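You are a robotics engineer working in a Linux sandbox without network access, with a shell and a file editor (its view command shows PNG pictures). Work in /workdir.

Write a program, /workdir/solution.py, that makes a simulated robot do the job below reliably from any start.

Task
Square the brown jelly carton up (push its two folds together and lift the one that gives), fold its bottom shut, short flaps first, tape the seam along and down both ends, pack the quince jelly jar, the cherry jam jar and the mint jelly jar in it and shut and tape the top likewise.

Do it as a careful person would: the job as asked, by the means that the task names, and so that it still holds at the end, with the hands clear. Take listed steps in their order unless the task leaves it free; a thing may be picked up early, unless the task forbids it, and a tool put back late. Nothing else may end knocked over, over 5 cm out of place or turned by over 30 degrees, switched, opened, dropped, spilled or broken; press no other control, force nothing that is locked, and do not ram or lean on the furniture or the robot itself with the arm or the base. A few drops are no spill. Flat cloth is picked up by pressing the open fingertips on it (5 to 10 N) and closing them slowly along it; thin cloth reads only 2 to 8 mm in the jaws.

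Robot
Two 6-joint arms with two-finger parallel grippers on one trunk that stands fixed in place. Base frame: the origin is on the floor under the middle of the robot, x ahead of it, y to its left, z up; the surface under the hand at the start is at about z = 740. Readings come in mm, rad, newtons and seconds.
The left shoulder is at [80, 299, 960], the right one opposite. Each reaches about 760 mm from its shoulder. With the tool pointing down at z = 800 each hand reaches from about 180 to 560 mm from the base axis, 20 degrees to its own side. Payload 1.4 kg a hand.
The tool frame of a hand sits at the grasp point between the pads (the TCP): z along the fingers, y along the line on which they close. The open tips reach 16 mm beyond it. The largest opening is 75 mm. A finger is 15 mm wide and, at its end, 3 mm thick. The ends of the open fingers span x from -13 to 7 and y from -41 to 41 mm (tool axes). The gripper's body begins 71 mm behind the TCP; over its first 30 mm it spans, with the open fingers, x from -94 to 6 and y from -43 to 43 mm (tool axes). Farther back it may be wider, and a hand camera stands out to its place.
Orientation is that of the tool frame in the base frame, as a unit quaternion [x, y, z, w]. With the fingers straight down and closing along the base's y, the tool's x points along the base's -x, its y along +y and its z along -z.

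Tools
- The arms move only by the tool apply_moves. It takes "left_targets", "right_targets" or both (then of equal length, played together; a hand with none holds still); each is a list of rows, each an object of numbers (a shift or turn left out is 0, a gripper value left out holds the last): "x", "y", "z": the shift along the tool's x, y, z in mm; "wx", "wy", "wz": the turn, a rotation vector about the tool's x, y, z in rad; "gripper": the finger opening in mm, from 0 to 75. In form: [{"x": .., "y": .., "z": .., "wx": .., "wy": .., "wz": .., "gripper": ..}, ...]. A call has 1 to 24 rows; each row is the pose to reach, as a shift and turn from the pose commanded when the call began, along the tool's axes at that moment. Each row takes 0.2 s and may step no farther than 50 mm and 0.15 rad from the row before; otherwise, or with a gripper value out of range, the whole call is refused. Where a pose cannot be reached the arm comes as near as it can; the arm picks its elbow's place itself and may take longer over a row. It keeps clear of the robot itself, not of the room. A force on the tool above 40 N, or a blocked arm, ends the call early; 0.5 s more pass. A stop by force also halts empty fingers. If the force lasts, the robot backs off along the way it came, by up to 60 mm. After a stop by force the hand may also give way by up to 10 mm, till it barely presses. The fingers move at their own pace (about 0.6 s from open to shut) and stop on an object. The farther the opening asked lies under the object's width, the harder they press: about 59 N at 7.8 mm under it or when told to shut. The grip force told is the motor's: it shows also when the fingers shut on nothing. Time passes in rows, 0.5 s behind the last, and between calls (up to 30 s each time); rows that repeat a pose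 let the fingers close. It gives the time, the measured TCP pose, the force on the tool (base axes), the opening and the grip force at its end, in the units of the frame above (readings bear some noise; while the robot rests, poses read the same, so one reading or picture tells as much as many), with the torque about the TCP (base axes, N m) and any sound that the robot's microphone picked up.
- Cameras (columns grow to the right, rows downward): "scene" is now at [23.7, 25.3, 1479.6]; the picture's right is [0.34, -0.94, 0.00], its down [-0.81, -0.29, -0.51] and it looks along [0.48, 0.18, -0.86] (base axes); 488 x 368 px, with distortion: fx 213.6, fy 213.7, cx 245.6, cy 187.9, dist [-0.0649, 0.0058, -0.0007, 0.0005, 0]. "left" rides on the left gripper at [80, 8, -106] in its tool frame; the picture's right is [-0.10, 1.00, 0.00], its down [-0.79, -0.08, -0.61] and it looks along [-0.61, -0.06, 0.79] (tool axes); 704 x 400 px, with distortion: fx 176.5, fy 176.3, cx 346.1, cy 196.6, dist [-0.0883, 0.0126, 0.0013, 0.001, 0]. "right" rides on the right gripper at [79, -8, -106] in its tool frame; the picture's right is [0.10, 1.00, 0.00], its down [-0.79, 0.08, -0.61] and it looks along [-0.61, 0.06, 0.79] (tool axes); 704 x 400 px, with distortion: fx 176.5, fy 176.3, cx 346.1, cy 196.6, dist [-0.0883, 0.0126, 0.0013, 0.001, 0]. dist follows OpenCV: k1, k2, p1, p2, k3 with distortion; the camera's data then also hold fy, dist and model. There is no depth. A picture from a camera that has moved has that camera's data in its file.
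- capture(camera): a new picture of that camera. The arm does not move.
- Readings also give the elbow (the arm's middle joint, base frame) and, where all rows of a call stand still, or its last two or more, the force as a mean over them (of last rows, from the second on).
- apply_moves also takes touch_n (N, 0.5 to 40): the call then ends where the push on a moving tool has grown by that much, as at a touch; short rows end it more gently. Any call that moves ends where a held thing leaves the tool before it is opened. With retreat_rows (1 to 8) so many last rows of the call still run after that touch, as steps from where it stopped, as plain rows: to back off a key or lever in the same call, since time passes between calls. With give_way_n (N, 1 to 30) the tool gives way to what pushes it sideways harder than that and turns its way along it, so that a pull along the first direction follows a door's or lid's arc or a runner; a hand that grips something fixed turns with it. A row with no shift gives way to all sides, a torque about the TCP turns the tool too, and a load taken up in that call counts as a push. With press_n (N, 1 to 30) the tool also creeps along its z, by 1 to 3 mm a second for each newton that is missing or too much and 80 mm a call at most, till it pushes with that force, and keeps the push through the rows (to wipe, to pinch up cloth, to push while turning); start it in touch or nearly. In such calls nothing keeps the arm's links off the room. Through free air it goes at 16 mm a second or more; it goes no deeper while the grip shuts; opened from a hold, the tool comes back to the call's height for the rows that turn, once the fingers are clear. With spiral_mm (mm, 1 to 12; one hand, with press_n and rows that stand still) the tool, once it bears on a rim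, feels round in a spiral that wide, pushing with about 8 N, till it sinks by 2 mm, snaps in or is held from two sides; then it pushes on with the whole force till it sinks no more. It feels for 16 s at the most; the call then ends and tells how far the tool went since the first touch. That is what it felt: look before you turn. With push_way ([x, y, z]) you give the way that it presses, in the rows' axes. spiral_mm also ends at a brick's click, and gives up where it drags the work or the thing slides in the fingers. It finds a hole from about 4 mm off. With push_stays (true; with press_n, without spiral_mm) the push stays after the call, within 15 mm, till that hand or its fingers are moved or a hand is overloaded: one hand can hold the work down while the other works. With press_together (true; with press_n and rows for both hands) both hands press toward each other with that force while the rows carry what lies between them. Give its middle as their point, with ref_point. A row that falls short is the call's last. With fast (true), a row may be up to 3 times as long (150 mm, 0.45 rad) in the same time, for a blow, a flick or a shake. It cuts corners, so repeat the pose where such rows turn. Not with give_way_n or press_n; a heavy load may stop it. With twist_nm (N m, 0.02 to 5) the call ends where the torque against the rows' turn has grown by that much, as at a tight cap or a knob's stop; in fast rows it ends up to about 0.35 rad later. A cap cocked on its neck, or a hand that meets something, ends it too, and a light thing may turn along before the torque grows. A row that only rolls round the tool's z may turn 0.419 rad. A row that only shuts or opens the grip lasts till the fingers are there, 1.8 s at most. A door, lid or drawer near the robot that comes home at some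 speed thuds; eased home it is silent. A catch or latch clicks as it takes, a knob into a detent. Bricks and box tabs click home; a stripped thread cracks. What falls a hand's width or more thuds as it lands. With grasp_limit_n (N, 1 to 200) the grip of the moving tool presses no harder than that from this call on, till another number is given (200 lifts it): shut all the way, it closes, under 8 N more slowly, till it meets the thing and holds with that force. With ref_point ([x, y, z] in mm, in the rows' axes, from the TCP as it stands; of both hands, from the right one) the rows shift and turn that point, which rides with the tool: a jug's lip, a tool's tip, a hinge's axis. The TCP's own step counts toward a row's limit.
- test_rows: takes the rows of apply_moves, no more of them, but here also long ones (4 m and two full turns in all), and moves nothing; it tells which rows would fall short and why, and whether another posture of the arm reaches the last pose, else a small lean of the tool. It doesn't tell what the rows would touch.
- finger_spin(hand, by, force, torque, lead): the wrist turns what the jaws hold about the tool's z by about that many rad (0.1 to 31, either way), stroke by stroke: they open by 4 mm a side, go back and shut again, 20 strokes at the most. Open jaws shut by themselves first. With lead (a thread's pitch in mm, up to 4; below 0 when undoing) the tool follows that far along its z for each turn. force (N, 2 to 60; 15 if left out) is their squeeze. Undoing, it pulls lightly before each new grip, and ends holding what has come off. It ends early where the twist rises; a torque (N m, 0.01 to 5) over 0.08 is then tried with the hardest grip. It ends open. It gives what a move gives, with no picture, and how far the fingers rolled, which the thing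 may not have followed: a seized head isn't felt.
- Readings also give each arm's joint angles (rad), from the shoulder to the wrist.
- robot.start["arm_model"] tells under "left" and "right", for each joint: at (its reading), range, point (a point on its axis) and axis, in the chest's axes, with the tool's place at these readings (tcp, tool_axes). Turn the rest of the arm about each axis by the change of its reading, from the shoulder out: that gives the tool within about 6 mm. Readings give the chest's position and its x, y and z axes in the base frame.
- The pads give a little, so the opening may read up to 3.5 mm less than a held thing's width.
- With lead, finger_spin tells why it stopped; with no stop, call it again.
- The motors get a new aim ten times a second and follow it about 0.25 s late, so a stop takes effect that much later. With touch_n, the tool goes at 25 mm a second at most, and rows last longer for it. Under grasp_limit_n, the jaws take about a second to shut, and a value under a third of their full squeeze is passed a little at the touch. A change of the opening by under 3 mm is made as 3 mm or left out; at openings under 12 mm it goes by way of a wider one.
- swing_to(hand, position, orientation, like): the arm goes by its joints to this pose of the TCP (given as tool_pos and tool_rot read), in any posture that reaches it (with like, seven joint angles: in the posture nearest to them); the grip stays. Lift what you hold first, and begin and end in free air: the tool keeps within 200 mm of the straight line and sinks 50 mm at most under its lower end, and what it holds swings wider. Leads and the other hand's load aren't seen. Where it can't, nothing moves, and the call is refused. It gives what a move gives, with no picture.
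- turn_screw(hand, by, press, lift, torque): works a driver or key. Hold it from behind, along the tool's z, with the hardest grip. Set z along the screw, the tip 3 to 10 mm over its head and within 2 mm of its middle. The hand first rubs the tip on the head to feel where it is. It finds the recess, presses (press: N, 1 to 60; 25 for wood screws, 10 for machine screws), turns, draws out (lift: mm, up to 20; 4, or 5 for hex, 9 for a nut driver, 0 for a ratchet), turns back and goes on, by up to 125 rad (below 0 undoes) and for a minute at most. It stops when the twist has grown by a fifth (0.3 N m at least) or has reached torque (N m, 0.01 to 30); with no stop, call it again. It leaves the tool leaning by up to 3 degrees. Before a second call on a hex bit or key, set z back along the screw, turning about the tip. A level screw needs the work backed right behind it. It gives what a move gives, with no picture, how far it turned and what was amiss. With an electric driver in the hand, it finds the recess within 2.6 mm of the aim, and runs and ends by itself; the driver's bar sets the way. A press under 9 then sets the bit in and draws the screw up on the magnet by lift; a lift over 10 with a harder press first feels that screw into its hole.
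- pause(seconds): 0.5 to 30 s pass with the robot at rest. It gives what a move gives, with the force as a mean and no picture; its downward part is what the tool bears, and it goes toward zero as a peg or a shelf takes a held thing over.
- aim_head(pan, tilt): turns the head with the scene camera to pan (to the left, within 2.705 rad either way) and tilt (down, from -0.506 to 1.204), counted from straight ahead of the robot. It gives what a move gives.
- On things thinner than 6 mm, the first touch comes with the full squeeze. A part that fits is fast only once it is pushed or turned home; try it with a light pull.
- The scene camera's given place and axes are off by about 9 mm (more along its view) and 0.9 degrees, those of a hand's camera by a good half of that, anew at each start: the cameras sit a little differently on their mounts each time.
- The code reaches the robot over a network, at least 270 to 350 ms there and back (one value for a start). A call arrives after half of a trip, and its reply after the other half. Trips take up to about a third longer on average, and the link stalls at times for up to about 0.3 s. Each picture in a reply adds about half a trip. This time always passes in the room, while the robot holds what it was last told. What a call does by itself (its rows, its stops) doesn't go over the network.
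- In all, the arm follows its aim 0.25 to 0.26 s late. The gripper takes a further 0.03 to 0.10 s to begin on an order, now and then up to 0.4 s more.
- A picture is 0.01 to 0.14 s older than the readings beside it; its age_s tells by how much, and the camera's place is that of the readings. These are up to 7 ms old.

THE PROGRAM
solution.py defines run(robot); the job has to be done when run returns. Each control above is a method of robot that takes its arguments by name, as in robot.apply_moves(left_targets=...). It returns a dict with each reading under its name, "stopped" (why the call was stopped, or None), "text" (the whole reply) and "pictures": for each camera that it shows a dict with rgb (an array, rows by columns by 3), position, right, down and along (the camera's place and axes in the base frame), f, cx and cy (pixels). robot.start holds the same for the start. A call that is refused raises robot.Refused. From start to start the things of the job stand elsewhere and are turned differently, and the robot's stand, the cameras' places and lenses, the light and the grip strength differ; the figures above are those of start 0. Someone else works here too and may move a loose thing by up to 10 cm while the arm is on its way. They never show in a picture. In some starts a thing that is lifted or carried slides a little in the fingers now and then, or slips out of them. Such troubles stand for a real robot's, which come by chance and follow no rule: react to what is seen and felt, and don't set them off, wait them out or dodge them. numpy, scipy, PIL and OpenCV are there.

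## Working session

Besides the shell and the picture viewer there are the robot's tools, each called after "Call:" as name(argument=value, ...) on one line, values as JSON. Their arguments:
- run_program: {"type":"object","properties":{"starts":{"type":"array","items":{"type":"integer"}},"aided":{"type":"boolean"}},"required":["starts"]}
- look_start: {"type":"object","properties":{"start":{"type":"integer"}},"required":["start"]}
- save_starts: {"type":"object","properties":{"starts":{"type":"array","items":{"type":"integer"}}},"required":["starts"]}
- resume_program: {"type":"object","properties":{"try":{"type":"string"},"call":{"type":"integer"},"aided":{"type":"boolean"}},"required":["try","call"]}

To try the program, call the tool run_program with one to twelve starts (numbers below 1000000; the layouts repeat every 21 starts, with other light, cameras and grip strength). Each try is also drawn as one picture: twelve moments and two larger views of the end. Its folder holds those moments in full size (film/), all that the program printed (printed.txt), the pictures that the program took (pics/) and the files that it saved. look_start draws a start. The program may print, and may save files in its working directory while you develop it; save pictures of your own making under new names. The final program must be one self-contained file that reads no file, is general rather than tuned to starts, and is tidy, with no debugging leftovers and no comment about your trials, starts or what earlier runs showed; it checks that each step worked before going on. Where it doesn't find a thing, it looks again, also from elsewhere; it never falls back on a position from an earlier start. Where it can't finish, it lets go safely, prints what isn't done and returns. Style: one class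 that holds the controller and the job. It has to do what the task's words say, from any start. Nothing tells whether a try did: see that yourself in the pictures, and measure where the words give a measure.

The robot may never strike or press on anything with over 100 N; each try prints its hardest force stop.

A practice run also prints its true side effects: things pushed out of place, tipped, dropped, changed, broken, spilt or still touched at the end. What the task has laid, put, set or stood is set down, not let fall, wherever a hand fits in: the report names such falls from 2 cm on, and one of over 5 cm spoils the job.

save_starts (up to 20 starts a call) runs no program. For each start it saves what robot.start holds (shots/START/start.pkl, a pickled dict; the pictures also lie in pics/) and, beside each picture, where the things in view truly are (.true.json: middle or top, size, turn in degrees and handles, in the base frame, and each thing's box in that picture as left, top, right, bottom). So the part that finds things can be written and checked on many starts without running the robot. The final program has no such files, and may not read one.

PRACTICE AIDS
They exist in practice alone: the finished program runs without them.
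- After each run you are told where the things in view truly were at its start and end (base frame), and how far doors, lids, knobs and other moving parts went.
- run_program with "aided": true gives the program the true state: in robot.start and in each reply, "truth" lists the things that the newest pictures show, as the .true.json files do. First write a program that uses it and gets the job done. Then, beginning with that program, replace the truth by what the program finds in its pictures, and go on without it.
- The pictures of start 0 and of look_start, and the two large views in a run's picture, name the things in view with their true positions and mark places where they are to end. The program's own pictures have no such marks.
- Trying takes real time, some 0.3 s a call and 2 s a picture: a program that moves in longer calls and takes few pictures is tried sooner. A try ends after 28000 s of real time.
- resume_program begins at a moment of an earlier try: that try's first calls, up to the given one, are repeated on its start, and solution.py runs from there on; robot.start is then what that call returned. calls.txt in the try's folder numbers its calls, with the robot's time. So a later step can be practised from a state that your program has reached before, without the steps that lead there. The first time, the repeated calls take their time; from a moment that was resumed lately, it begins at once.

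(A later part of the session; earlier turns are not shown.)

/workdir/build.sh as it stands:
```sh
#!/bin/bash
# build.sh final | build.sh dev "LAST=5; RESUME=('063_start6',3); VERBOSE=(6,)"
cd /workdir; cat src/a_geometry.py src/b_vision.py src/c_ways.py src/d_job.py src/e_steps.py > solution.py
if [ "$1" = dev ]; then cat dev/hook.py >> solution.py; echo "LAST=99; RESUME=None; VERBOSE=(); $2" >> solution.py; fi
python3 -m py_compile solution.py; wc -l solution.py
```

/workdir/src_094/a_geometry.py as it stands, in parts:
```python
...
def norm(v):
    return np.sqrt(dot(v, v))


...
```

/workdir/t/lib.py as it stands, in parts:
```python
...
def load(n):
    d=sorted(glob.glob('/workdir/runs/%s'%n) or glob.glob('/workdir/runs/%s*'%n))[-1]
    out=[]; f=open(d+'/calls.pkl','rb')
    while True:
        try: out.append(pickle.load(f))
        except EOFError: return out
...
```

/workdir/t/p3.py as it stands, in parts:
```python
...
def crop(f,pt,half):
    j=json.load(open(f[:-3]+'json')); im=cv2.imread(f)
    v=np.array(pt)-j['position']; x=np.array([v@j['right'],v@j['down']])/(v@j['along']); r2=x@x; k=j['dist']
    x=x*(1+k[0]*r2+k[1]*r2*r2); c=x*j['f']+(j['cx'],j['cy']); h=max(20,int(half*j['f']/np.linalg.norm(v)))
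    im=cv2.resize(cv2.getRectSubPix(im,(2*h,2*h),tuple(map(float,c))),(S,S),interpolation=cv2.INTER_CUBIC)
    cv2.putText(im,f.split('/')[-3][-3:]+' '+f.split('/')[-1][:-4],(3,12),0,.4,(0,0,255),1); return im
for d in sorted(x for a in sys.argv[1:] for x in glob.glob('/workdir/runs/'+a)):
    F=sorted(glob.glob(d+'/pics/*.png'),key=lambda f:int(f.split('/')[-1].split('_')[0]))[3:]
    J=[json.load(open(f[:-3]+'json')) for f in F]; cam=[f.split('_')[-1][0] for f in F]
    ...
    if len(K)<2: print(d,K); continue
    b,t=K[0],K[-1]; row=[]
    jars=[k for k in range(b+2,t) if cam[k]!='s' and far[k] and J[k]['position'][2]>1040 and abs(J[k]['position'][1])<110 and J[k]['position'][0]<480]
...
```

View /workdir/tmp/ma.png

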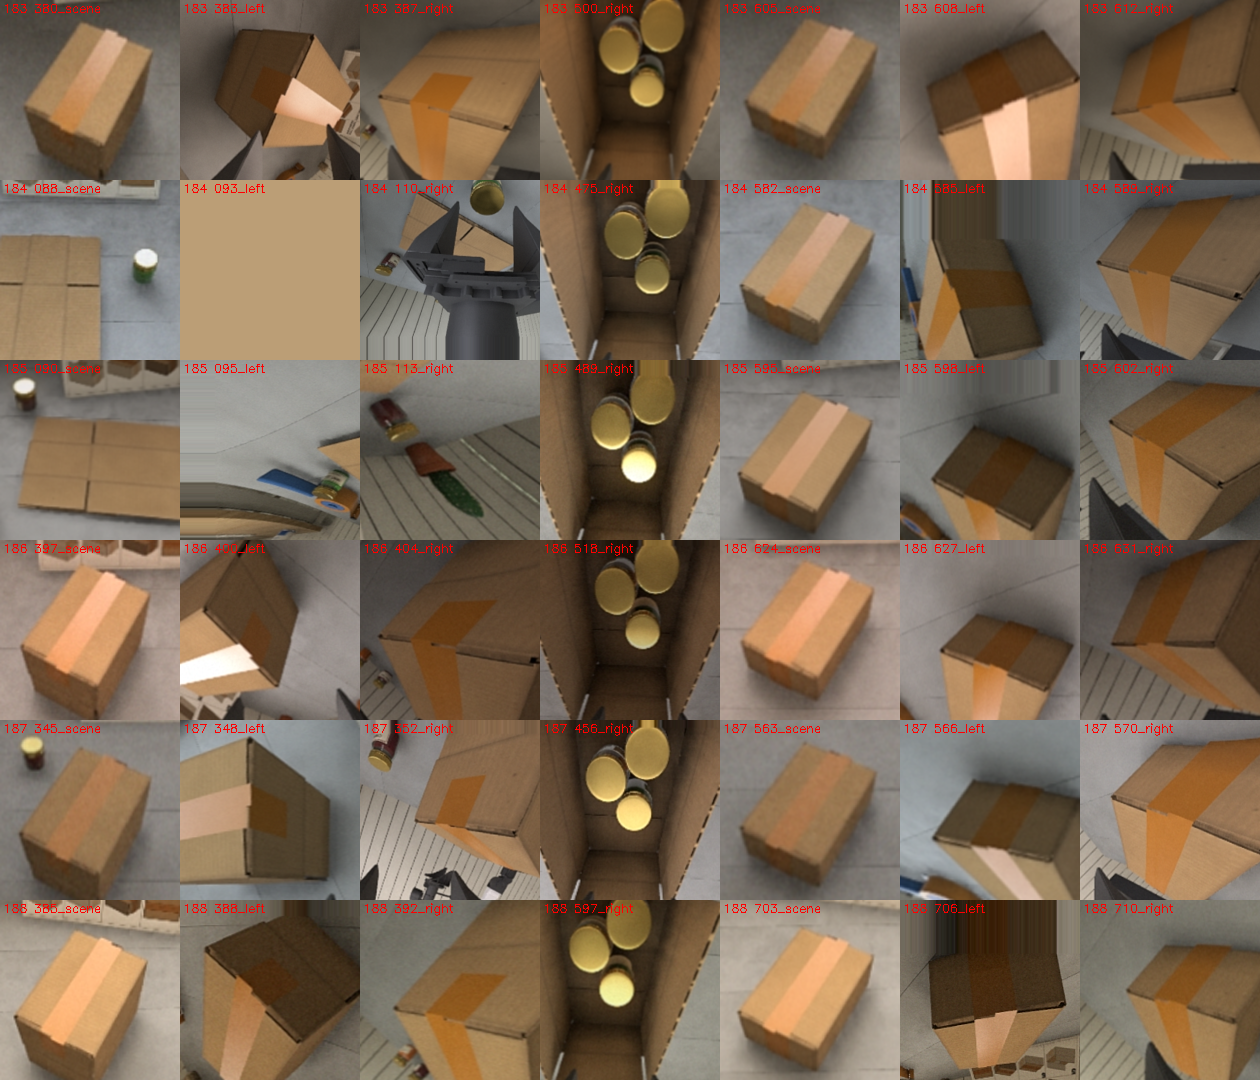

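```bash
cd /workdir; sed -i 's/b,t=K\[0\],K\[-1\]/b,t=K[-2],K[-1]/' t/p3.py; python3 t/p3.py '094_start18[459]' '094_start19*'
```

```text
(no output)
```

View /workdir/tmp/m.png

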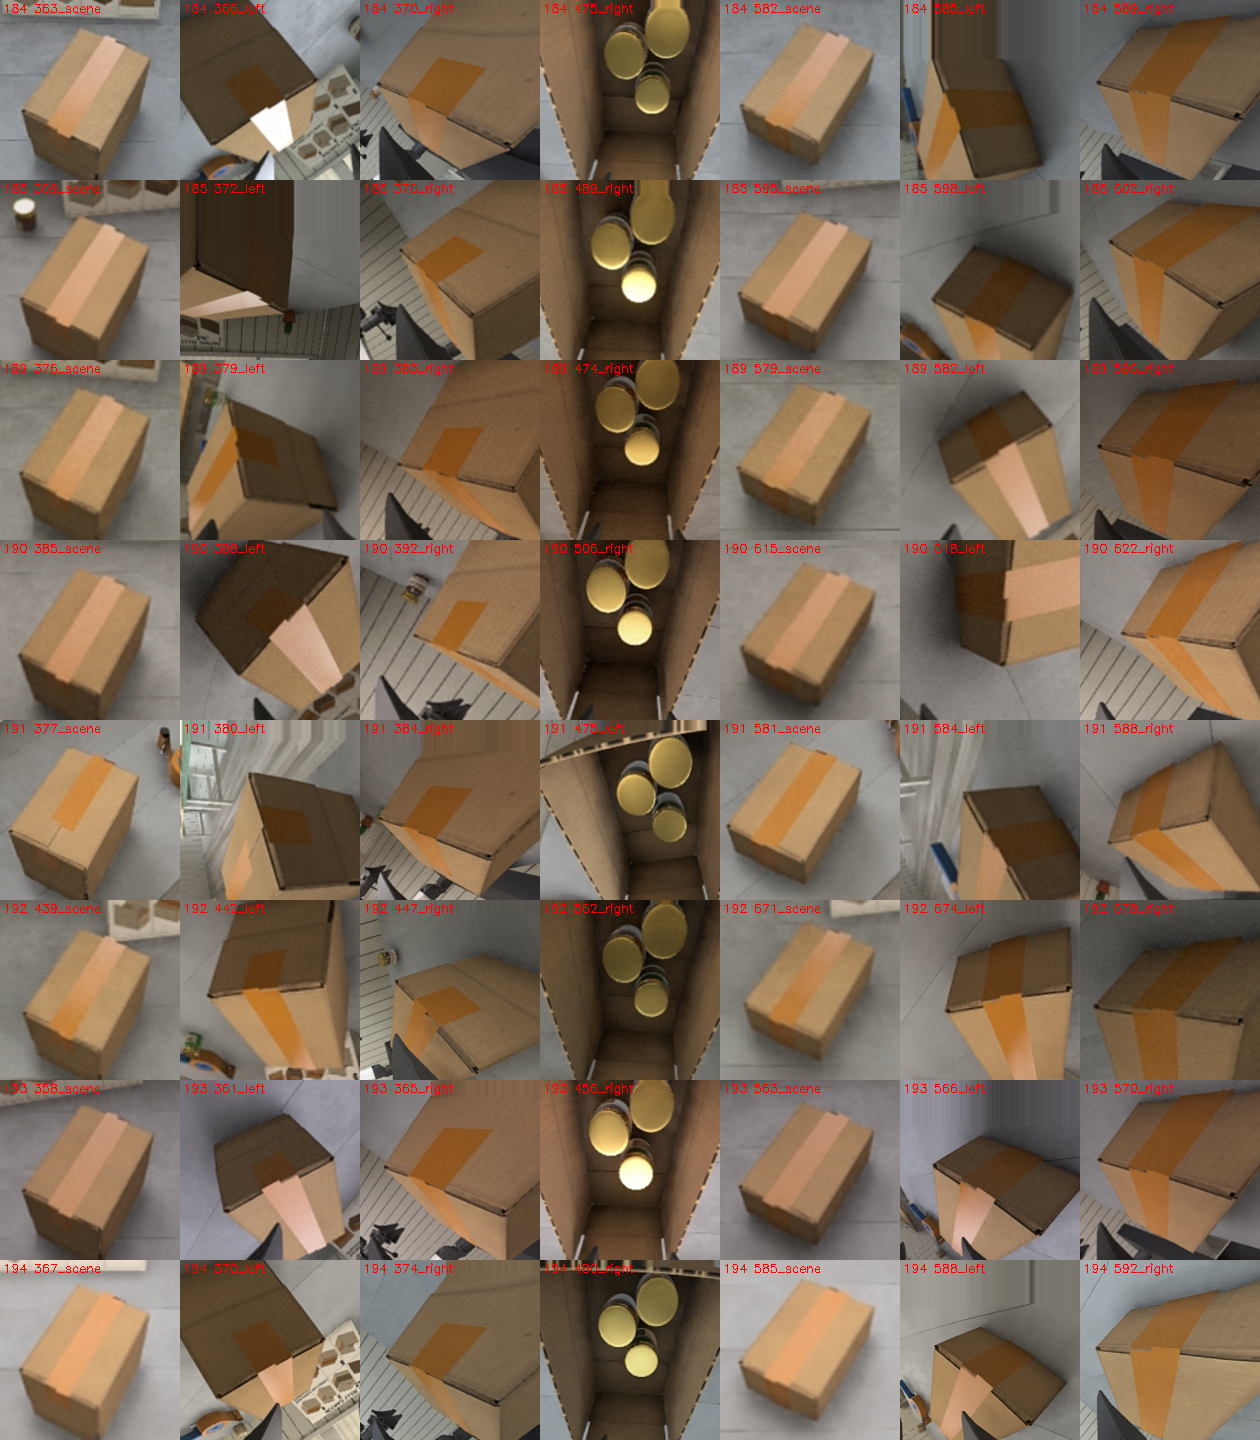

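```bash
cd /workdir; ls runs/094_start191/pics | grep png | tr '\n' ' '; sed -n '318,372p' runs/094_start191/calls.txt | awk '{printf "%s:%s:%s ", $1,$2,$4}'; echo; python3 - <<'E'
import cv2,numpy as np
d='/workdir/runs/094_start191/pics/'
a=cv2.imread(d+'377_scene.png')[120:270,170:320]; a=cv2.resize(a,(600,600),interpolation=cv2.INTER_CUBIC)
b=cv2.imread(d+'380_left.png'); b=cv2.resize(b,None,fx=1.5,fy=1.5,interpolation=cv2.INTER_CUBIC)[:,150:900]
cv2.imwrite('/workdir/tmp/m.png',np.hstack([a,b]))
E
sed -n '/^def taped/,/^def bare/p' src/b_vision.py
```

```text
000_left.png 000_right.png 000_scene.png 007_scene.png 010_left.png 016_left.png 021_left.png 025_left.png 030_left.png 034_left.png 038_left.png 041_scene.png 043_scene.png 047_right.png 051_right.png 055_right.png 060_right.png 064_right.png 069_right.png 073_right.png 076_scene.png 078_scene.png 080_left.png 082_right.png 094_scene.png 098_left.png 116_left.png 131_scene.png 146_scene.png 153_scene.png 155_left.png 157_right.png 160_left.png 161_scene.png 165_left.png 168_scene.png 171_scene.png 179_scene.png 182_right.png 183_scene.png 196_scene.png 199_left.png 202_left.png 207_left.png 211_left.png 214_left.png 218_left.png 222_left.png 225_scene.png 227_scene.png 230_right.png 234_right.png 238_right.png 241_right.png 244_right.png 248_right.png 252_right.png 254_scene.png 256_scene.png 259_scene.png 275_scene.png 284_scene.png 287_scene.png 295_scene.png 298_scene.png 304_scene.png 306_scene.png 312_scene.png 315_scene.png 330_scene.png 334_right.png 343_right.png 377_scene.png 380_left.png 384_right.png 386_scene.png 389_scene.png 391_scene.png 394_scene.png 400_scene.png 403_scene.png 411_scene.png 415_left.png 422_scene.png 431_left.png 433_scene.png 437_left.png 444_scene.png 453_left.png 455_scene.png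 459_left.png 466_scene.png 475_left.png 477_scene.png 479_scene.png 486_scene.png 489_scene.png 495_scene.png 497_scene.png 503_scene.png 506_scene.png 535_scene.png 539_right.png 548_right.png 581_scene.png 584_left.png 588_right.png 590_scene.png 593_right.png 594_scene.png 606_scene.png 318:627.0:apply_moves 319:631.8:apply_moves 320:636.6:apply_moves 321:638.9:apply_moves 322:640.7:apply_moves 323:642.9:apply_moves 324:644.2:apply_moves 325:645.3:apply_moves 326:650.1:apply_moves 327:652.0:apply_moves 328:654.4:apply_moves 329:656.2:apply_moves 330:660.1:apply_moves 331:665.6:apply_moves 332:670.0:apply_moves 333:671.3:apply_moves 334:672.7:apply_moves 335:674.1:apply_moves 336:675.5:apply_moves 337:679.7:apply_moves 338:680.0:capture 339:683.3:apply_moves 340:684.6:pause 341:685.0:capture 342:688.0:apply_moves 343:692.9:apply_moves 344:694.2:pause 345:694.5:capture 346:699.4:apply_moves 347:699.7:capture 348:704.0:apply_moves 349:707.8:apply_moves 350:708.1:capture 351:712.5:apply_moves 352:712.8:capture 353:715.2:apply_moves 354:717.6:apply_moves 355:717.9:capture 356:720.9:apply_moves 357:725.7:apply_moves 358:727.3:apply_moves 359:729.1:apply_moves 360:731.0:apply_moves 361:731.5:capture 362:734.4:apply_moves 363:737.2:apply_moves 364:737.5:capture 365:740.3:apply_moves 366:745.2:apply_moves 367:746.6:apply_moves 368:748.4:apply_moves 369:750.2:apply_moves 370:754.1:apply_moves 371:757.7:apply_moves 372:758.0:capture 
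def taped(view, middle, along, across, span):
    """The share of a stretch on the carton's face that differs in colour from the card on both sides of it."""
    points = middle + np.linspace(*span, 12)[:, None, None] * along + vec(-44, -8, 8, 44)[:, None] * across
    points = points[in_sight(view, points).all(1)]
    if len(points) < 6:
        return np.nan
    colours = np.stack([sample(image, project(view, points)) for image in (view.light, view.warm, view.lime)], -1)
    return np.mean(dot(colours[:, 1] - colours[:, 0], colours[:, 2] - colours[:, 3]) > 0.07 ** 2)


def bare_table(view, grid):
```

View /workdir/tmp/m.png

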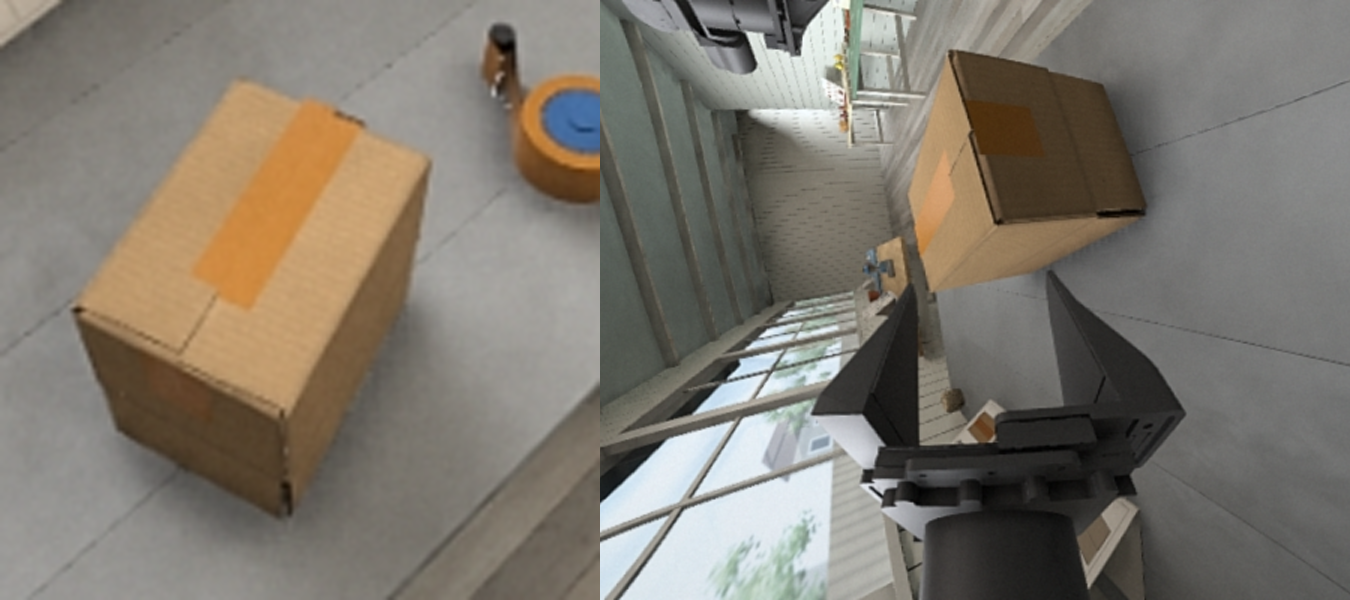

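```bash
cd /workdir; cat > tmp/c1.py <<'E'
import sys
for run in sys.argv[1:]:
    L=[l.split() for l in open('/workdir/runs/%s/calls.txt'%run)]
    T=[float(l[1]) for l in L]; N=[l[3] for l in L]
    k=0
    while k<len(L):
        j=k
        while j<len(L) and N[j]!='capture': j+=1
        if j-k>=29 and N[k-2]=='pause': print(run,L[k][0],j-k,' '.join('%.1f'%(T[m]-T[m-1]) for m in range(k,j)))
        k=j+1
E
python3 tmp/c1.py $(cd runs; ls -d 094_*); sed -n '/^def rolling_axes/,/^def /p;/^ROLLER/p;/^def gun_grip/,/^def /p' src/*.py; sed -n '/^def between/,/^def /p' src/c_ways.py
```

```text
094_start183 314 31 1.2 1.1 1.6 1.4 4.9 1.4 4.8 1.9 4.8 1.4 4.9 4.8 4.9 2.0 1.8 2.3 1.4 1.0 4.8 1.9 2.4 1.9 3.8 5.5 4.8 1.5 1.2 1.4 1.4 1.4 4.6
094_start183 539 30 1.2 1.1 1.5 1.3 5.0 1.4 4.9 2.0 4.9 1.4 4.9 4.8 4.8 2.0 1.9 2.2 1.2 1.0 4.9 1.8 2.4 1.8 3.9 5.2 4.2 1.2 1.5 2.3 1.4 4.5
094_start184 295 31 1.3 1.0 1.4 1.3 4.8 1.5 4.9 1.8 4.9 1.4 5.0 4.8 4.9 2.3 1.8 2.3 1.2 1.0 4.9 1.8 2.5 1.8 3.9 5.5 4.9 1.8 1.2 1.7 1.4 1.5 4.4
094_start184 512 31 1.4 1.1 1.4 1.3 4.9 1.5 4.9 1.8 4.8 1.5 4.8 4.9 4.8 2.1 1.8 2.3 1.2 1.2 4.9 1.9 2.5 1.8 3.9 5.4 4.8 1.9 1.2 1.6 1.8 1.4 4.5
094_start185 302 31 1.4 1.1 1.4 1.2 4.9 1.4 4.9 1.9 4.8 1.5 4.9 4.8 4.9 2.0 1.8 2.2 1.5 1.0 4.8 1.9 2.4 1.8 3.9 5.7 4.9 1.6 1.3 1.4 1.4 1.4 4.6
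094_start185 527 31 1.2 1.1 1.4 1.3 4.9 1.4 5.0 2.1 4.8 1.4 4.9 4.8 5.0 2.1 1.9 2.2 1.4 1.1 4.8 2.0 2.5 1.8 3.9 5.6 4.9 1.0 1.3 1.4 1.5 1.4 4.5
094_start186 329 31 1.3 1.1 1.6 1.3 4.9 1.4 5.1 1.9 4.9 1.5 4.9 5.0 4.8 2.1 1.9 2.3 1.2 1.2 4.9 1.8 2.5 1.9 3.9 5.6 4.9 2.3 1.3 1.4 1.5 1.6 4.5
094_start186 555 31 1.4 1.1 1.4 1.3 4.9 1.4 4.9 1.9 4.9 1.6 5.0 4.9 4.8 2.0 1.9 2.3 1.5 1.1 4.9 1.9 2.4 2.0 3.9 5.4 4.9 1.5 1.2 1.5 1.5 1.5 4.5
094_start187 280 30 1.3 1.1 1.5 1.2 4.9 1.4 5.0 1.8 4.9 1.5 4.9 4.9 4.8 2.0 1.8 2.4 1.3 1.0 4.9 1.8 2.7 1.8 3.9 5.7 4.8 1.3 1.5 1.4 1.5 4.5
094_start187 495 31 1.4 1.1 1.4 1.3 4.8 1.6 4.9 1.9 4.9 1.5 4.9 5.1 4.9 2.1 1.9 2.2 1.3 1.1 4.9 1.9 2.5 1.8 3.9 5.0 4.8 1.7 1.3 1.4 1.5 1.5 4.4
094_start188 317 31 1.5 1.0 1.4 1.2 4.8 1.4 4.8 2.0 4.9 1.3 4.9 4.8 4.8 2.0 1.8 2.2 1.2 1.1 4.8 1.8 2.4 1.8 3.9 5.5 4.9 2.0 1.2 1.4 1.6 1.4 4.9
094_start188 634 31 1.3 1.0 1.4 1.2 4.8 1.5 4.8 1.8 4.9 1.4 4.9 4.8 4.8 1.9 1.8 2.2 1.4 1.0 4.9 1.8 2.4 1.8 3.8 5.0 4.9 1.5 1.3 1.4 1.4 1.3 4.9
094_start189 306 31 1.3 1.2 1.4 1.4 4.9 1.5 4.9 1.8 4.9 1.5 4.9 4.9 4.8 2.0 1.9 2.3 1.4 1.1 4.9 1.9 2.4 1.9 3.8 5.3 4.9 1.0 1.3 1.4 1.5 1.4 4.5
094_start189 509 30 1.3 1.0 1.5 1.2 4.9 1.5 4.8 1.9 4.9 1.4 4.9 4.8 4.8 2.1 1.9 2.2 1.3 1.0 4.9 1.8 2.4 1.9 3.9 5.3 4.4 1.3 1.4 1.5 1.4 4.5
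094_start190 316 30 1.4 1.1 1.5 1.3 4.8 1.5 4.8 1.9 4.8 1.5 4.9 4.8 4.9 2.0 1.8 2.3 1.2 1.1 4.8 1.9 2.4 1.9 3.9 5.3 4.5 1.2 1.5 1.8 1.4 4.9
094_start190 545 30 1.2 1.1 1.4 1.2 4.9 1.5 4.8 2.0 4.9 1.2 4.9 4.8 4.9 2.0 1.9 2.2 1.5 1.0 4.9 1.8 2.4 1.9 3.9 5.1 4.7 1.2 1.4 1.5 1.4 4.9
094_start191 308 30 1.2 1.0 1.4 1.2 4.9 1.5 4.9 1.9 4.8 1.6 4.9 4.8 4.8 2.3 1.8 2.2 1.3 1.1 4.8 1.9 2.4 1.8 3.9 5.5 4.4 1.3 1.4 1.4 1.4 4.2
094_start191 510 31 1.2 1.0 1.4 1.5 4.8 1.4 4.9 2.0 4.8 1.5 4.8 4.8 4.8 2.3 1.8 2.3 1.4 1.1 4.8 1.8 2.5 1.8 3.8 5.0 4.9 1.7 1.2 1.4 1.5 1.5 4.1
094_start192 371 31 1.5 1.1 1.5 1.2 5.0 1.5 4.9 1.9 4.8 1.5 4.9 4.8 4.9 2.1 1.9 2.2 1.3 1.1 4.8 1.9 2.5 1.9 3.9 5.2 4.9 1.2 1.3 1.4 1.9 1.4 4.9
094_start192 603 30 1.3 1.1 1.4 1.3 4.9 1.4 4.9 1.9 4.9 1.2 4.9 4.8 4.9 2.0 1.9 2.3 1.3 1.1 4.9 1.9 2.5 1.9 3.9 5.3 4.6 1.2 1.6 2.3 1.5 4.9
094_start193 292 30 1.2 1.0 1.4 1.2 4.8 1.4 4.8 1.8 4.8 1.4 4.8 4.8 4.8 2.0 1.8 2.0 1.4 1.1 4.8 1.9 2.4 1.8 3.8 5.4 4.4 1.2 1.4 1.4 1.4 4.4
094_start193 494 31 1.2 1.1 1.4 1.1 4.8 1.4 4.9 1.9 4.8 1.4 4.8 4.8 4.8 2.0 1.8 2.2 1.4 1.0 4.8 1.8 2.4 1.8 3.9 5.0 4.8 1.3 1.1 1.4 1.6 1.4 4.5
094_start194 297 31 1.4 1.2 1.5 1.3 4.9 1.6 4.9 1.9 5.0 1.4 4.9 4.9 4.9 2.0 1.9 2.2 1.3 1.1 5.1 1.9 2.5 1.9 3.8 5.7 5.0 1.9 1.3 1.5 1.9 1.5 4.4
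094_start194 515 30 1.4 1.0 1.5 1.5 4.9 1.6 4.9 1.9 4.8 1.5 4.9 4.9 4.9 2.0 1.9 2.3 1.4 1.1 4.9 1.8 2.5 1.9 3.9 5.2 3.6 1.3 1.5 1.9 1.5 4.5
def gun_grip(place, slope, camera_ahead):
    """A hold on the handle, in the gun's own axes."""
    return Way(vec(place, HANDLE[1], -5), frame(lean(EX, slope), -EY if camera_ahead else EY), 60)


def on_gun(at, axes, grip):
def rolling_axes(along, tilt):
    """Axes of the gun when it stands on its roller, tilted toward the way that it goes."""
    x, y = lean(-along, tilt), UP * sin(tilt) - along * cos(tilt)
    return np.column_stack([x, y, cross(x, y)])


def jar_balls(at, radius=34):
def between(start, end, share):
    """The pose and the forces on the hand part of the way from one way to another."""
    R = start.R @ rodrigues(share * rotvec(start.R.T @ end.R))
    forces = [(start.point, (share - 1) * start.force), (end.point, -share * end.force)]
    return start.p + share * (end.p - start.p), R, forces


def row_count(hand, start, end):
```

```bash
cd /workdir; cat > t/p4.py <<'E'
# p4.py RUN-glob : scene crops at the tape checks
import sys,glob,cv2,json,numpy as np
ims=[];S=110
def crop(f,pt,half):
    j=json.load(open(f[:-3]+'json')); im=cv2.imread(f)
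    v=np.array(pt)-j['position']; x=np.array([v@j['right'],v@j['down']])/(v@j['along']); r2=x@x; k=j['dist']
    x=x*(1+k[0]*r2+k[1]*r2*r2); c=x*j['f']+(j['cx'],j['cy']); h=max(20,int(half*j['f']/np.linalg.norm(v)))
    im=cv2.resize(cv2.getRectSubPix(im,(2*h,2*h),tuple(map(float,c))),(S,S),interpolation=cv2.INTER_CUBIC)
    r=f.split('/')[-3]; cv2.putText(im,r[1:3]+'_'+r.split('start')[1],(2,11),0,.4,(0,0,255),1); return im
for d in sorted(x for a in sys.argv[1:] for x in glob.glob('/workdir/runs/'+a)):
    F=sorted(glob.glob(d+'/pics/*.png'),key=lambda f:int(f.split('/')[-1].split('_')[0]))[3:]
    J=[json.load(open(f[:-3]+'json')) for f in F]; cam=[f.split('_')[-1][0] for f in F]; N=[int(f.split('/')[-1].split('_')[0]) for f in F]
    far=[abs(abs(j['position'][1])-430)>25 or abs(j['position'][2]-1106)>25 for j in J]
    K=[k for k in range(2,len(F)-1) if cam[k-2:k+2]==['r','s','l','r'] and far[k] and far[k+1] and N[k-1]-N[k-2]>28]
    for n,k in enumerate(K): ims.append(crop(F[k-1],(435,6,900 if n==0 else 835),150))
C=14; ims+=[np.zeros((S,S,3),np.uint8)]*(-len(ims)%C)
cv2.imwrite('/workdir/tmp/m.png',np.vstack([np.hstack(ims[k:k+C]) for k in range(0,len(ims),C)]))
E
python3 t/p4.py '08[23489]_*' '090_*'
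```

```text
(no output)
```

View /workdir/tmp/m.png

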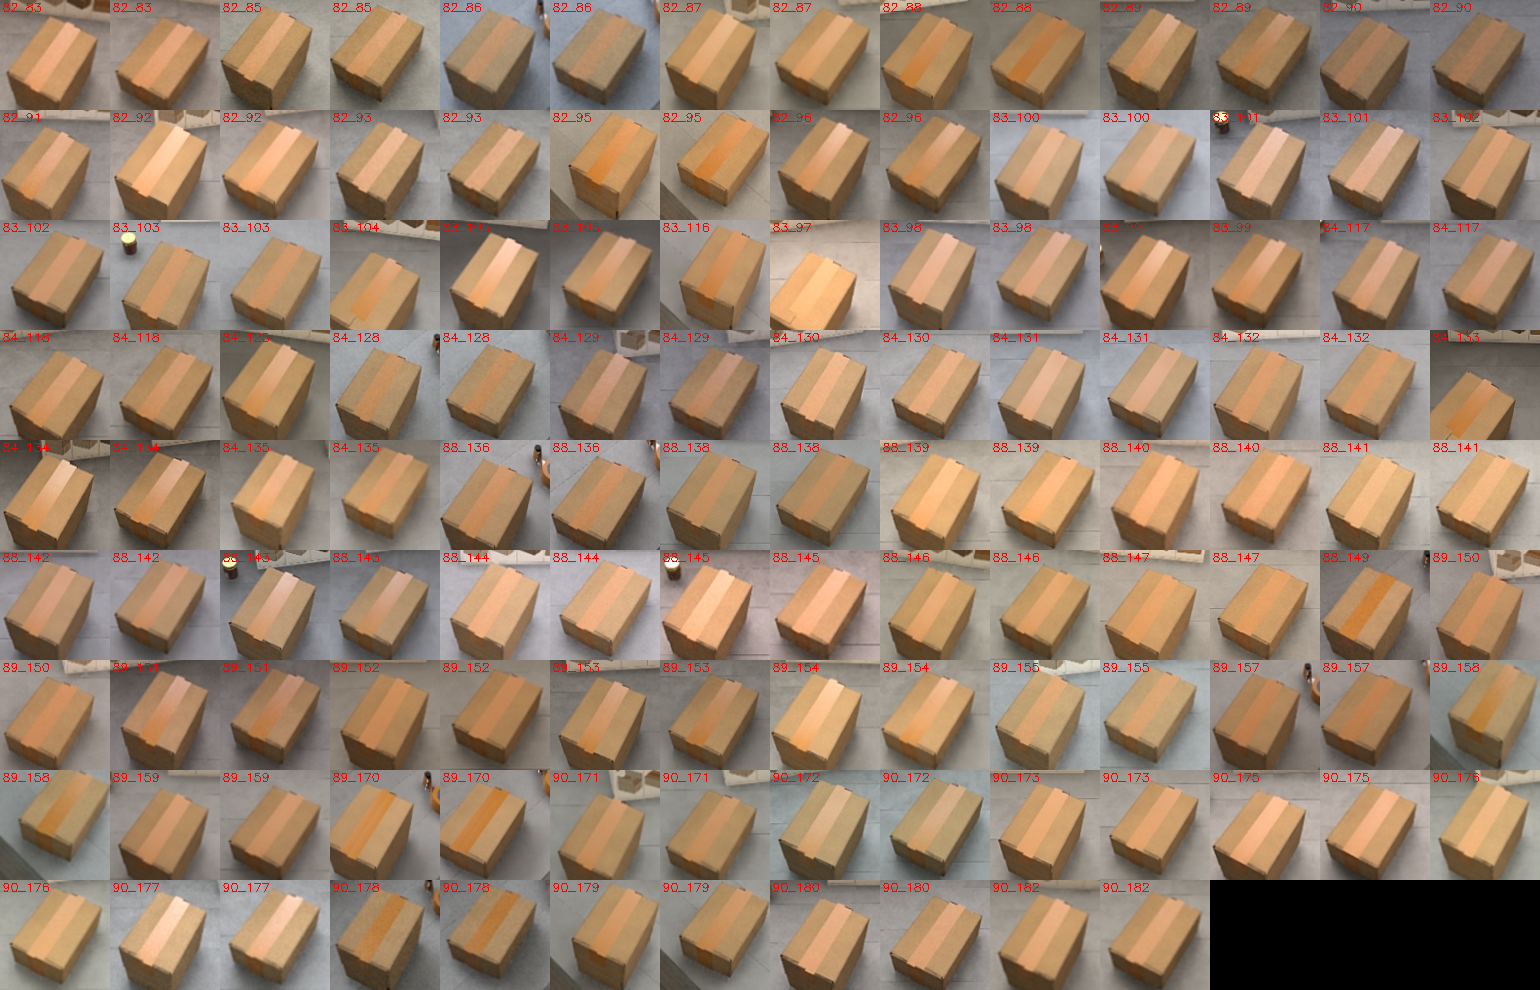

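```bash
cd /workdir; cat > solution.py <<'E'
def run(robot):
    r = robot.start
    print(r['text'][:1500])
    for c in ('scene', 'right', 'left'):
        r = robot.capture(camera=c)
        print([t for t in r.get('truth', []) if 'gun' in t['name'] or t['name'] == 'brown jelly carton'])
E
```

```text
(no output)
```

Call:
resume_program(try="094_start191", call=314, aided=true)

```text
start 191: the program ran to its end; ended at 615 s after 3 calls; force stops 0; side effects: jelly carton back bottom is still touched; jelly carton front bottom is still touched; porch tape gun is still touched; picture: runs/095_start191/film.png
truly, at the start (base frame, mm): quince jelly jar middle [328.0, 112.0, 776.0], turned 173.0 degrees; brown jelly carton inside top [431.0, 179.0, 818.0], turned -62.0 degrees; cherry jam jar middle [430.0, 440.0, 776.0], turned 23.0 degrees; mint jelly jar middle [641.0, -50.0, 776.0], turned -101.0 degrees; brown jelly carton left bottom flap middle [379.0, 192.0, 748.0], turned to 0.0 degrees (shut 90.0, open 0.0); brown jelly carton front bottom flap middle [392.0, 159.0, 742.0], turned to 0.0 degrees (shut 90.0, open 0.0); brown jelly carton left wall middle [455.0, 231.0, 748.0], turned to 2.0 degrees (shut 90.0, open 0.0); brown jelly carton back bottom flap middle [462.0, 26.0, 751.0], turned to 0.0 degrees (shut 90.0, open 0.0); brown jelly carton left top flap middle [530.0, 270.0, 748.0], turned to 0.0 degrees (shut 90.0, open 0.0); brown jelly carton front top flap middle [550.0, 241.0, 742.0], turned to 0.0 degrees (shut 90.0, open 0.0); brown jelly carton back wall middle [540.0, 67.0, 751.0], turned to 178.0 degrees (shut 90.0, open 0.0); brown jelly carton back top flap middle [619.0, 108.0, 751.0], turned to 0.0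 degrees (shut 90.0, open 0.0)
truly, at the end (base frame, mm): brown jelly carton middle [397.0, -33.0, 866.0], turned -26.0 degrees; brown jelly carton inside top [430.0, 36.0, 911.0], turned -26.0 degrees; cherry jam jar middle [240.0, 487.0, 776.0], turned 68.0 degrees; mint jelly jar middle [433.0, 544.0, 776.0], turned -35.0 degrees; brown jelly carton left bottom flap middle [366.0, 65.0, 912.0], turned to 91.0 degrees (shut 90.0, open 0.0); brown jelly carton front bottom flap middle [413.0, 1.0, 917.0], turned to 90.3 degrees (shut 90.0, open 0.0); brown jelly carton back bottom flap middle [453.0, 68.0, 917.0], turned to 90.4 degrees (shut 90.0, open 0.0); blue tape gun middle [532.0, -29.0, 1075.0], turned -21.0 degrees; brown jelly carton left wall middle [332.0, 83.0, 866.0], turned to 87.4 degrees (shut 90.0, open 0.0); brown jelly carton back wall middle [469.0, 102.0, 866.0], turned to 92.6 degrees (shut 90.0, open 0.0); brown jelly carton left top flap middle [332.0, 83.0, 781.0], turned to 0.0 degrees (shut 90.0, open 0.0); brown jelly carton front top flap middle [397.0, -33.0, 778.0], turned to 1.0 degrees (shut 90.0, open 0.0); brown jelly carton back top flap middle [469.0, 102.0, 778.0], turned to 0.3 degrees (shut 90.0, open 0.0)
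truly, parts that move: brown jelly carton left bottom flap turns from 90 (shut) to 0 (open) degrees: 0 at the start, 0 to 152.8 on the way, 91 at the end; brown jelly carton front bottom flap turns from 90 (shut) to 0 (open) degrees: 0 at the start, 0 to 90.3 on the way, 90.3 at the end; brown jelly carton left wall turns from 90 (shut) to 0 (open) degrees: 2 at the start, 2 to 135 on the way, 87.4 at the end; brown jelly carton back bottom flap turns from 90 (shut) to 0 (open) degrees: 0 at the start, 0 to 90.4 on the way, 90.4 at the end; brown jelly carton left top flap turns from 90 (shut) to 0 (open) degrees: 0 at the start, 0 to 0 on the way, 0 at the end; brown jelly carton front top flap turns from 90 (shut) to 0 (open) degrees: 0 at the start, 0 to 1.2 on the way, 1 at the end; brown jelly carton back wall turns from 90 (shut) to 0 (open) degrees: 178 at the start, 45 to 178 on the way, 92.6 at the end; brown jelly carton back top flap turns from 90 (shut) to 0 (open) degrees: 0 at the start, 0 to 1.2 on the way, 0.3 at the end
clock: 613.8
left_tool_pos: [385.3, 59.8, 932.3]
left_tool_rot: [0.513, 0.827, -0.12, 0.194]
left_ft_force: [0.6, 0.1, 16.7]
left_moment: [-0.11, 0.02, -0.05]
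left_grip_width: 56.3
left_finger_force: 0.2
left_joint angles: [0.593, 0.291, 0.0, 1.695, 0.747, 1.351, -0.469]
left_elbow: [140.1, 245.9, 1213.1]
right_tool_pos: [509.8, -10.2, 1139.1]
right_tool_rot: [-0.425, 0.684, 0.279, 0.523]
right_ft_force: [0.8, -1.0, 2.7]
right_moment: [-0.12, 0.2, -0.05]
right_grip_width: 21.7
right_finger_force: 51.6
right_joint angles: [0.415, 0.274, 0.0, 1.365, 0.3, 0.972, -0.279]
right_elbow: [143.9, -262.9, 1213.9]
right joints allow a turn about the tool's z of: [2.269, -1.745]
chest position: [-0.2, -0.2, 960.0]
chest axes: [[1.0, 0.0, 0.0002], [0.0, 1.0, 0.0], [-0.0002, 0.0, 1.0]]
head pan, tilt: [0.002, 0.998]
heard: rip, rip
[{'name': 'brown jelly carton', 'centre': [397.0, -33.0, 866.0], 'size': [220.0, 101.0, 4.0], 'yaw': -26.0, 'tilt': 90, 'foot_top_z': [816.0, 917.0]}, {'name': 'blue tape gun', 'centre': [532.0, -29.0, 1075.0], 'size': [307.0, 125.0, 58.0], 'yaw': -21.0, 'tilt': 90, 'foot_top_z': [917.0, 1234.0], 'handles': [[510.0, -19.0, 1167.0]]}]
[{'name': 'brown jelly carton', 'centre': [397.0, -33.0, 866.0], 'size': [220.0, 101.0, 4.0], 'yaw': -26.0, 'tilt': 90, 'foot_top_z': [816.0, 917.0]}, {'name': 'blue tape gun', 'centre': [532.0, -29.0, 1075.0], 'size': [307.0, 125.0, 58.0], 'yaw': -21.0, 'tilt': 90, 'foot_top_z': [917.0, 1234.0], 'handles': [[510.0, -19.0, 1167.0]]}]
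[{'name': 'brown jelly carton', 'centre': [397.0, -33.0, 866.0], 'size': [220.0, 101.0, 4.0], 'yaw': -26.0, 'tilt': 90, 'foot_top_z': [816.0, 917.0]}, {'name': 'blue tape gun', 'centre': [532.0, -29.0, 1075.0], 'size': [307.0, 125.0, 58.0], 'yaw': -21.0, 'tilt': 90, 'foot_top_z': [917.0, 1234.0], 'handles': [[510.0, -19.0, 1167.0]]}]
```

Call:
resume_program(try="094_start191", call=315, aided=true)

```text
start 191: the program ran to its end; ended at 617 s after 3 calls; force stops 0; side effects: jelly carton back bottom is still touched; jelly carton front bottom is still touched; porch tape gun is still touched; picture: runs/096_start191/film.png
truly, at the start (base frame, mm): quince jelly jar middle [328.0, 112.0, 776.0], turned 173.0 degrees; brown jelly carton inside top [431.0, 179.0, 818.0], turned -62.0 degrees; cherry jam jar middle [430.0, 440.0, 776.0], turned 23.0 degrees; mint jelly jar middle [641.0, -50.0, 776.0], turned -101.0 degrees; brown jelly carton left bottom flap middle [379.0, 192.0, 748.0], turned to 0.0 degrees (shut 90.0, open 0.0); brown jelly carton front bottom flap middle [392.0, 159.0, 742.0], turned to 0.0 degrees (shut 90.0, open 0.0); brown jelly carton left wall middle [455.0, 231.0, 748.0], turned to 2.0 degrees (shut 90.0, open 0.0); brown jelly carton back bottom flap middle [462.0, 26.0, 751.0], turned to 0.0 degrees (shut 90.0, open 0.0); brown jelly carton left top flap middle [530.0, 270.0, 748.0], turned to 0.0 degrees (shut 90.0, open 0.0); brown jelly carton front top flap middle [550.0, 241.0, 742.0], turned to 0.0 degrees (shut 90.0, open 0.0); brown jelly carton back wall middle [540.0, 67.0, 751.0], turned to 178.0 degrees (shut 90.0, open 0.0); brown jelly carton back top flap middle [619.0, 108.0, 751.0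], turned to 0.0 degrees (shut 90.0, open 0.0)
truly, at the end (base frame, mm): brown jelly carton middle [397.0, -33.0, 866.0], turned -26.0 degrees; quince jelly jar middle [322.0, 567.0, 776.0], turned -107.0 degrees; brown jelly carton inside top [430.0, 36.0, 911.0], turned -26.0 degrees; cherry jam jar middle [240.0, 487.0, 776.0], turned 68.0 degrees; mint jelly jar middle [433.0, 544.0, 776.0], turned -35.0 degrees; brown jelly carton left bottom flap middle [366.0, 65.0, 912.0], turned to 91.0 degrees (shut 90.0, open 0.0); brown jelly carton front bottom flap middle [413.0, 1.0, 917.0], turned to 90.3 degrees (shut 90.0, open 0.0); brown jelly carton back bottom flap middle [453.0, 68.0, 917.0], turned to 90.4 degrees (shut 90.0, open 0.0); blue tape gun middle [512.0, -19.0, 1077.0], turned -21.0 degrees; brown jelly carton left wall middle [332.0, 83.0, 866.0], turned to 87.4 degrees (shut 90.0, open 0.0); brown jelly carton back wall middle [469.0, 102.0, 866.0], turned to 92.6 degrees (shut 90.0, open 0.0); brown jelly carton left top flap middle [332.0, 83.0, 781.0], turned to 0.0 degrees (shut 90.0, open 0.0); brown jelly carton front top flap middle [397.0, -33.0, 778.0], turned to 1.0 degrees (shut 90.0, open 0.0); brown jelly carton back top flap middle [469.0, 102.0, 778.0], turned to 0.3 degrees (shut 90.0, open 0.0)
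truly, parts that move: brown jelly carton left bottom flap turns from 90 (shut) to 0 (open) degrees: 0 at the start, 0 to 91 on the way, 91 at the end; brown jelly carton front bottom flap turns from 90 (shut) to 0 (open) degrees: 0 at the start, 0 to 90.3 on the way, 90.3 at the end; brown jelly carton left wall turns from 90 (shut) to 0 (open) degrees: 2 at the start, 2 to 87.4 on the way, 87.4 at the end; brown jelly carton back bottom flap turns from 90 (shut) to 0 (open) degrees: 0 at the start, 0 to 90.4 on the way, 90.4 at the end; brown jelly carton left top flap turns from 90 (shut) to 0 (open) degrees: 0 at the start, 0 to 0 on the way, 0 at the end; brown jelly carton front top flap turns from 90 (shut) to 0 (open) degrees: 0 at the start, 0 to 1 on the way, 1 at the end; brown jelly carton back wall turns from 90 (shut) to 0 (open) degrees: 178 at the start, 92.6 to 178 on the way, 92.6 at the end; brown jelly carton back top flap turns from 90 (shut) to 0 (open) degrees: 0 at the start, 0 to 0.3 on the way, 0.3 at the end
clock: 615.7
left_tool_pos: [385.2, 59.8, 932.3]
left_tool_rot: [0.513, 0.827, -0.12, 0.194]
left_ft_force: [0.2, 0.2, 16.8]
left_moment: [-0.12, -0.02, -0.01]
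left_grip_width: 56.3
left_finger_force: 0.2
left_joint angles: [0.593, 0.291, 0.0, 1.695, 0.747, 1.351, -0.469]
left_elbow: [140.1, 245.9, 1213.1]
right_tool_pos: [487.4, 2.0, 1140.4]
right_tool_rot: [-0.433, 0.678, 0.272, 0.529]
right_ft_force: [2.5, -0.8, 1.7]
right_moment: [0.0, 0.08, 0.02]
right_grip_width: 21.7
right_finger_force: 51.6
right_joint angles: [0.469, 0.204, 0.0, 1.456, 0.26, 1.025, -0.279]
right_elbow: [125.9, -266.9, 1217.9]
right joints allow a turn about the tool's z of: [2.269, -1.745]
chest position: [-0.2, -0.2, 960.0]
chest axes: [[1.0, 0.0, 0.0002], [0.0, 1.0, 0.0], [-0.0002, 0.0, 1.0]]
head pan, tilt: [0.002, 0.998]
heard: rip
[{'name': 'brown jelly carton', 'centre': [397.0, -33.0, 866.0], 'size': [220.0, 101.0, 4.0], 'yaw': -26.0, 'tilt': 90, 'foot_top_z': [816.0, 917.0]}, {'name': 'blue tape gun', 'centre': [512.0, -19.0, 1077.0], 'size': [307.0, 125.0, 58.0], 'yaw': -21.0, 'tilt': 91, 'foot_top_z': [917.0, 1236.0], 'handles': [[487.0, -7.0, 1168.0]]}]
[{'name': 'brown jelly carton', 'centre': [397.0, -33.0, 866.0], 'size': [220.0, 101.0, 4.0], 'yaw': -26.0, 'tilt': 90, 'foot_top_z': [816.0, 917.0]}, {'name': 'blue tape gun', 'centre': [512.0, -19.0, 1077.0], 'size': [307.0, 125.0, 58.0], 'yaw': -21.0, 'tilt': 91, 'foot_top_z': [917.0, 1236.0], 'handles': [[487.0, -7.0, 1168.0]]}]
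[{'name': 'brown jelly carton', 'centre': [397.0, -33.0, 866.0], 'size': [220.0, 101.0, 4.0], 'yaw': -26.0, 'tilt': 90, 'foot_top_z': [816.0, 917.0]}, {'name': 'blue tape gun', 'centre': [512.0, -19.0, 1077.0], 'size': [307.0, 125.0, 58.0], 'yaw': -21.0, 'tilt': 91, 'foot_top_z': [917.0, 1236.0], 'handles': [[487.0, -7.0, 1168.0]]}]
```

```bash
cd /workdir; ./build.sh final; ls runs | tail -3; ls runs/095*/pics runs/096*/pics | tail -30
```

```text
2194 solution.py
094_start194
095_start191
096_start191
runs/095_start191/pics:
362_scene.json
362_scene.png
363_right.json
363_right.png
364_left.json
364_left.png

runs/096_start191/pics:
363_scene.json
363_scene.png
364_right.json
364_right.png
365_left.json
365_left.png
```

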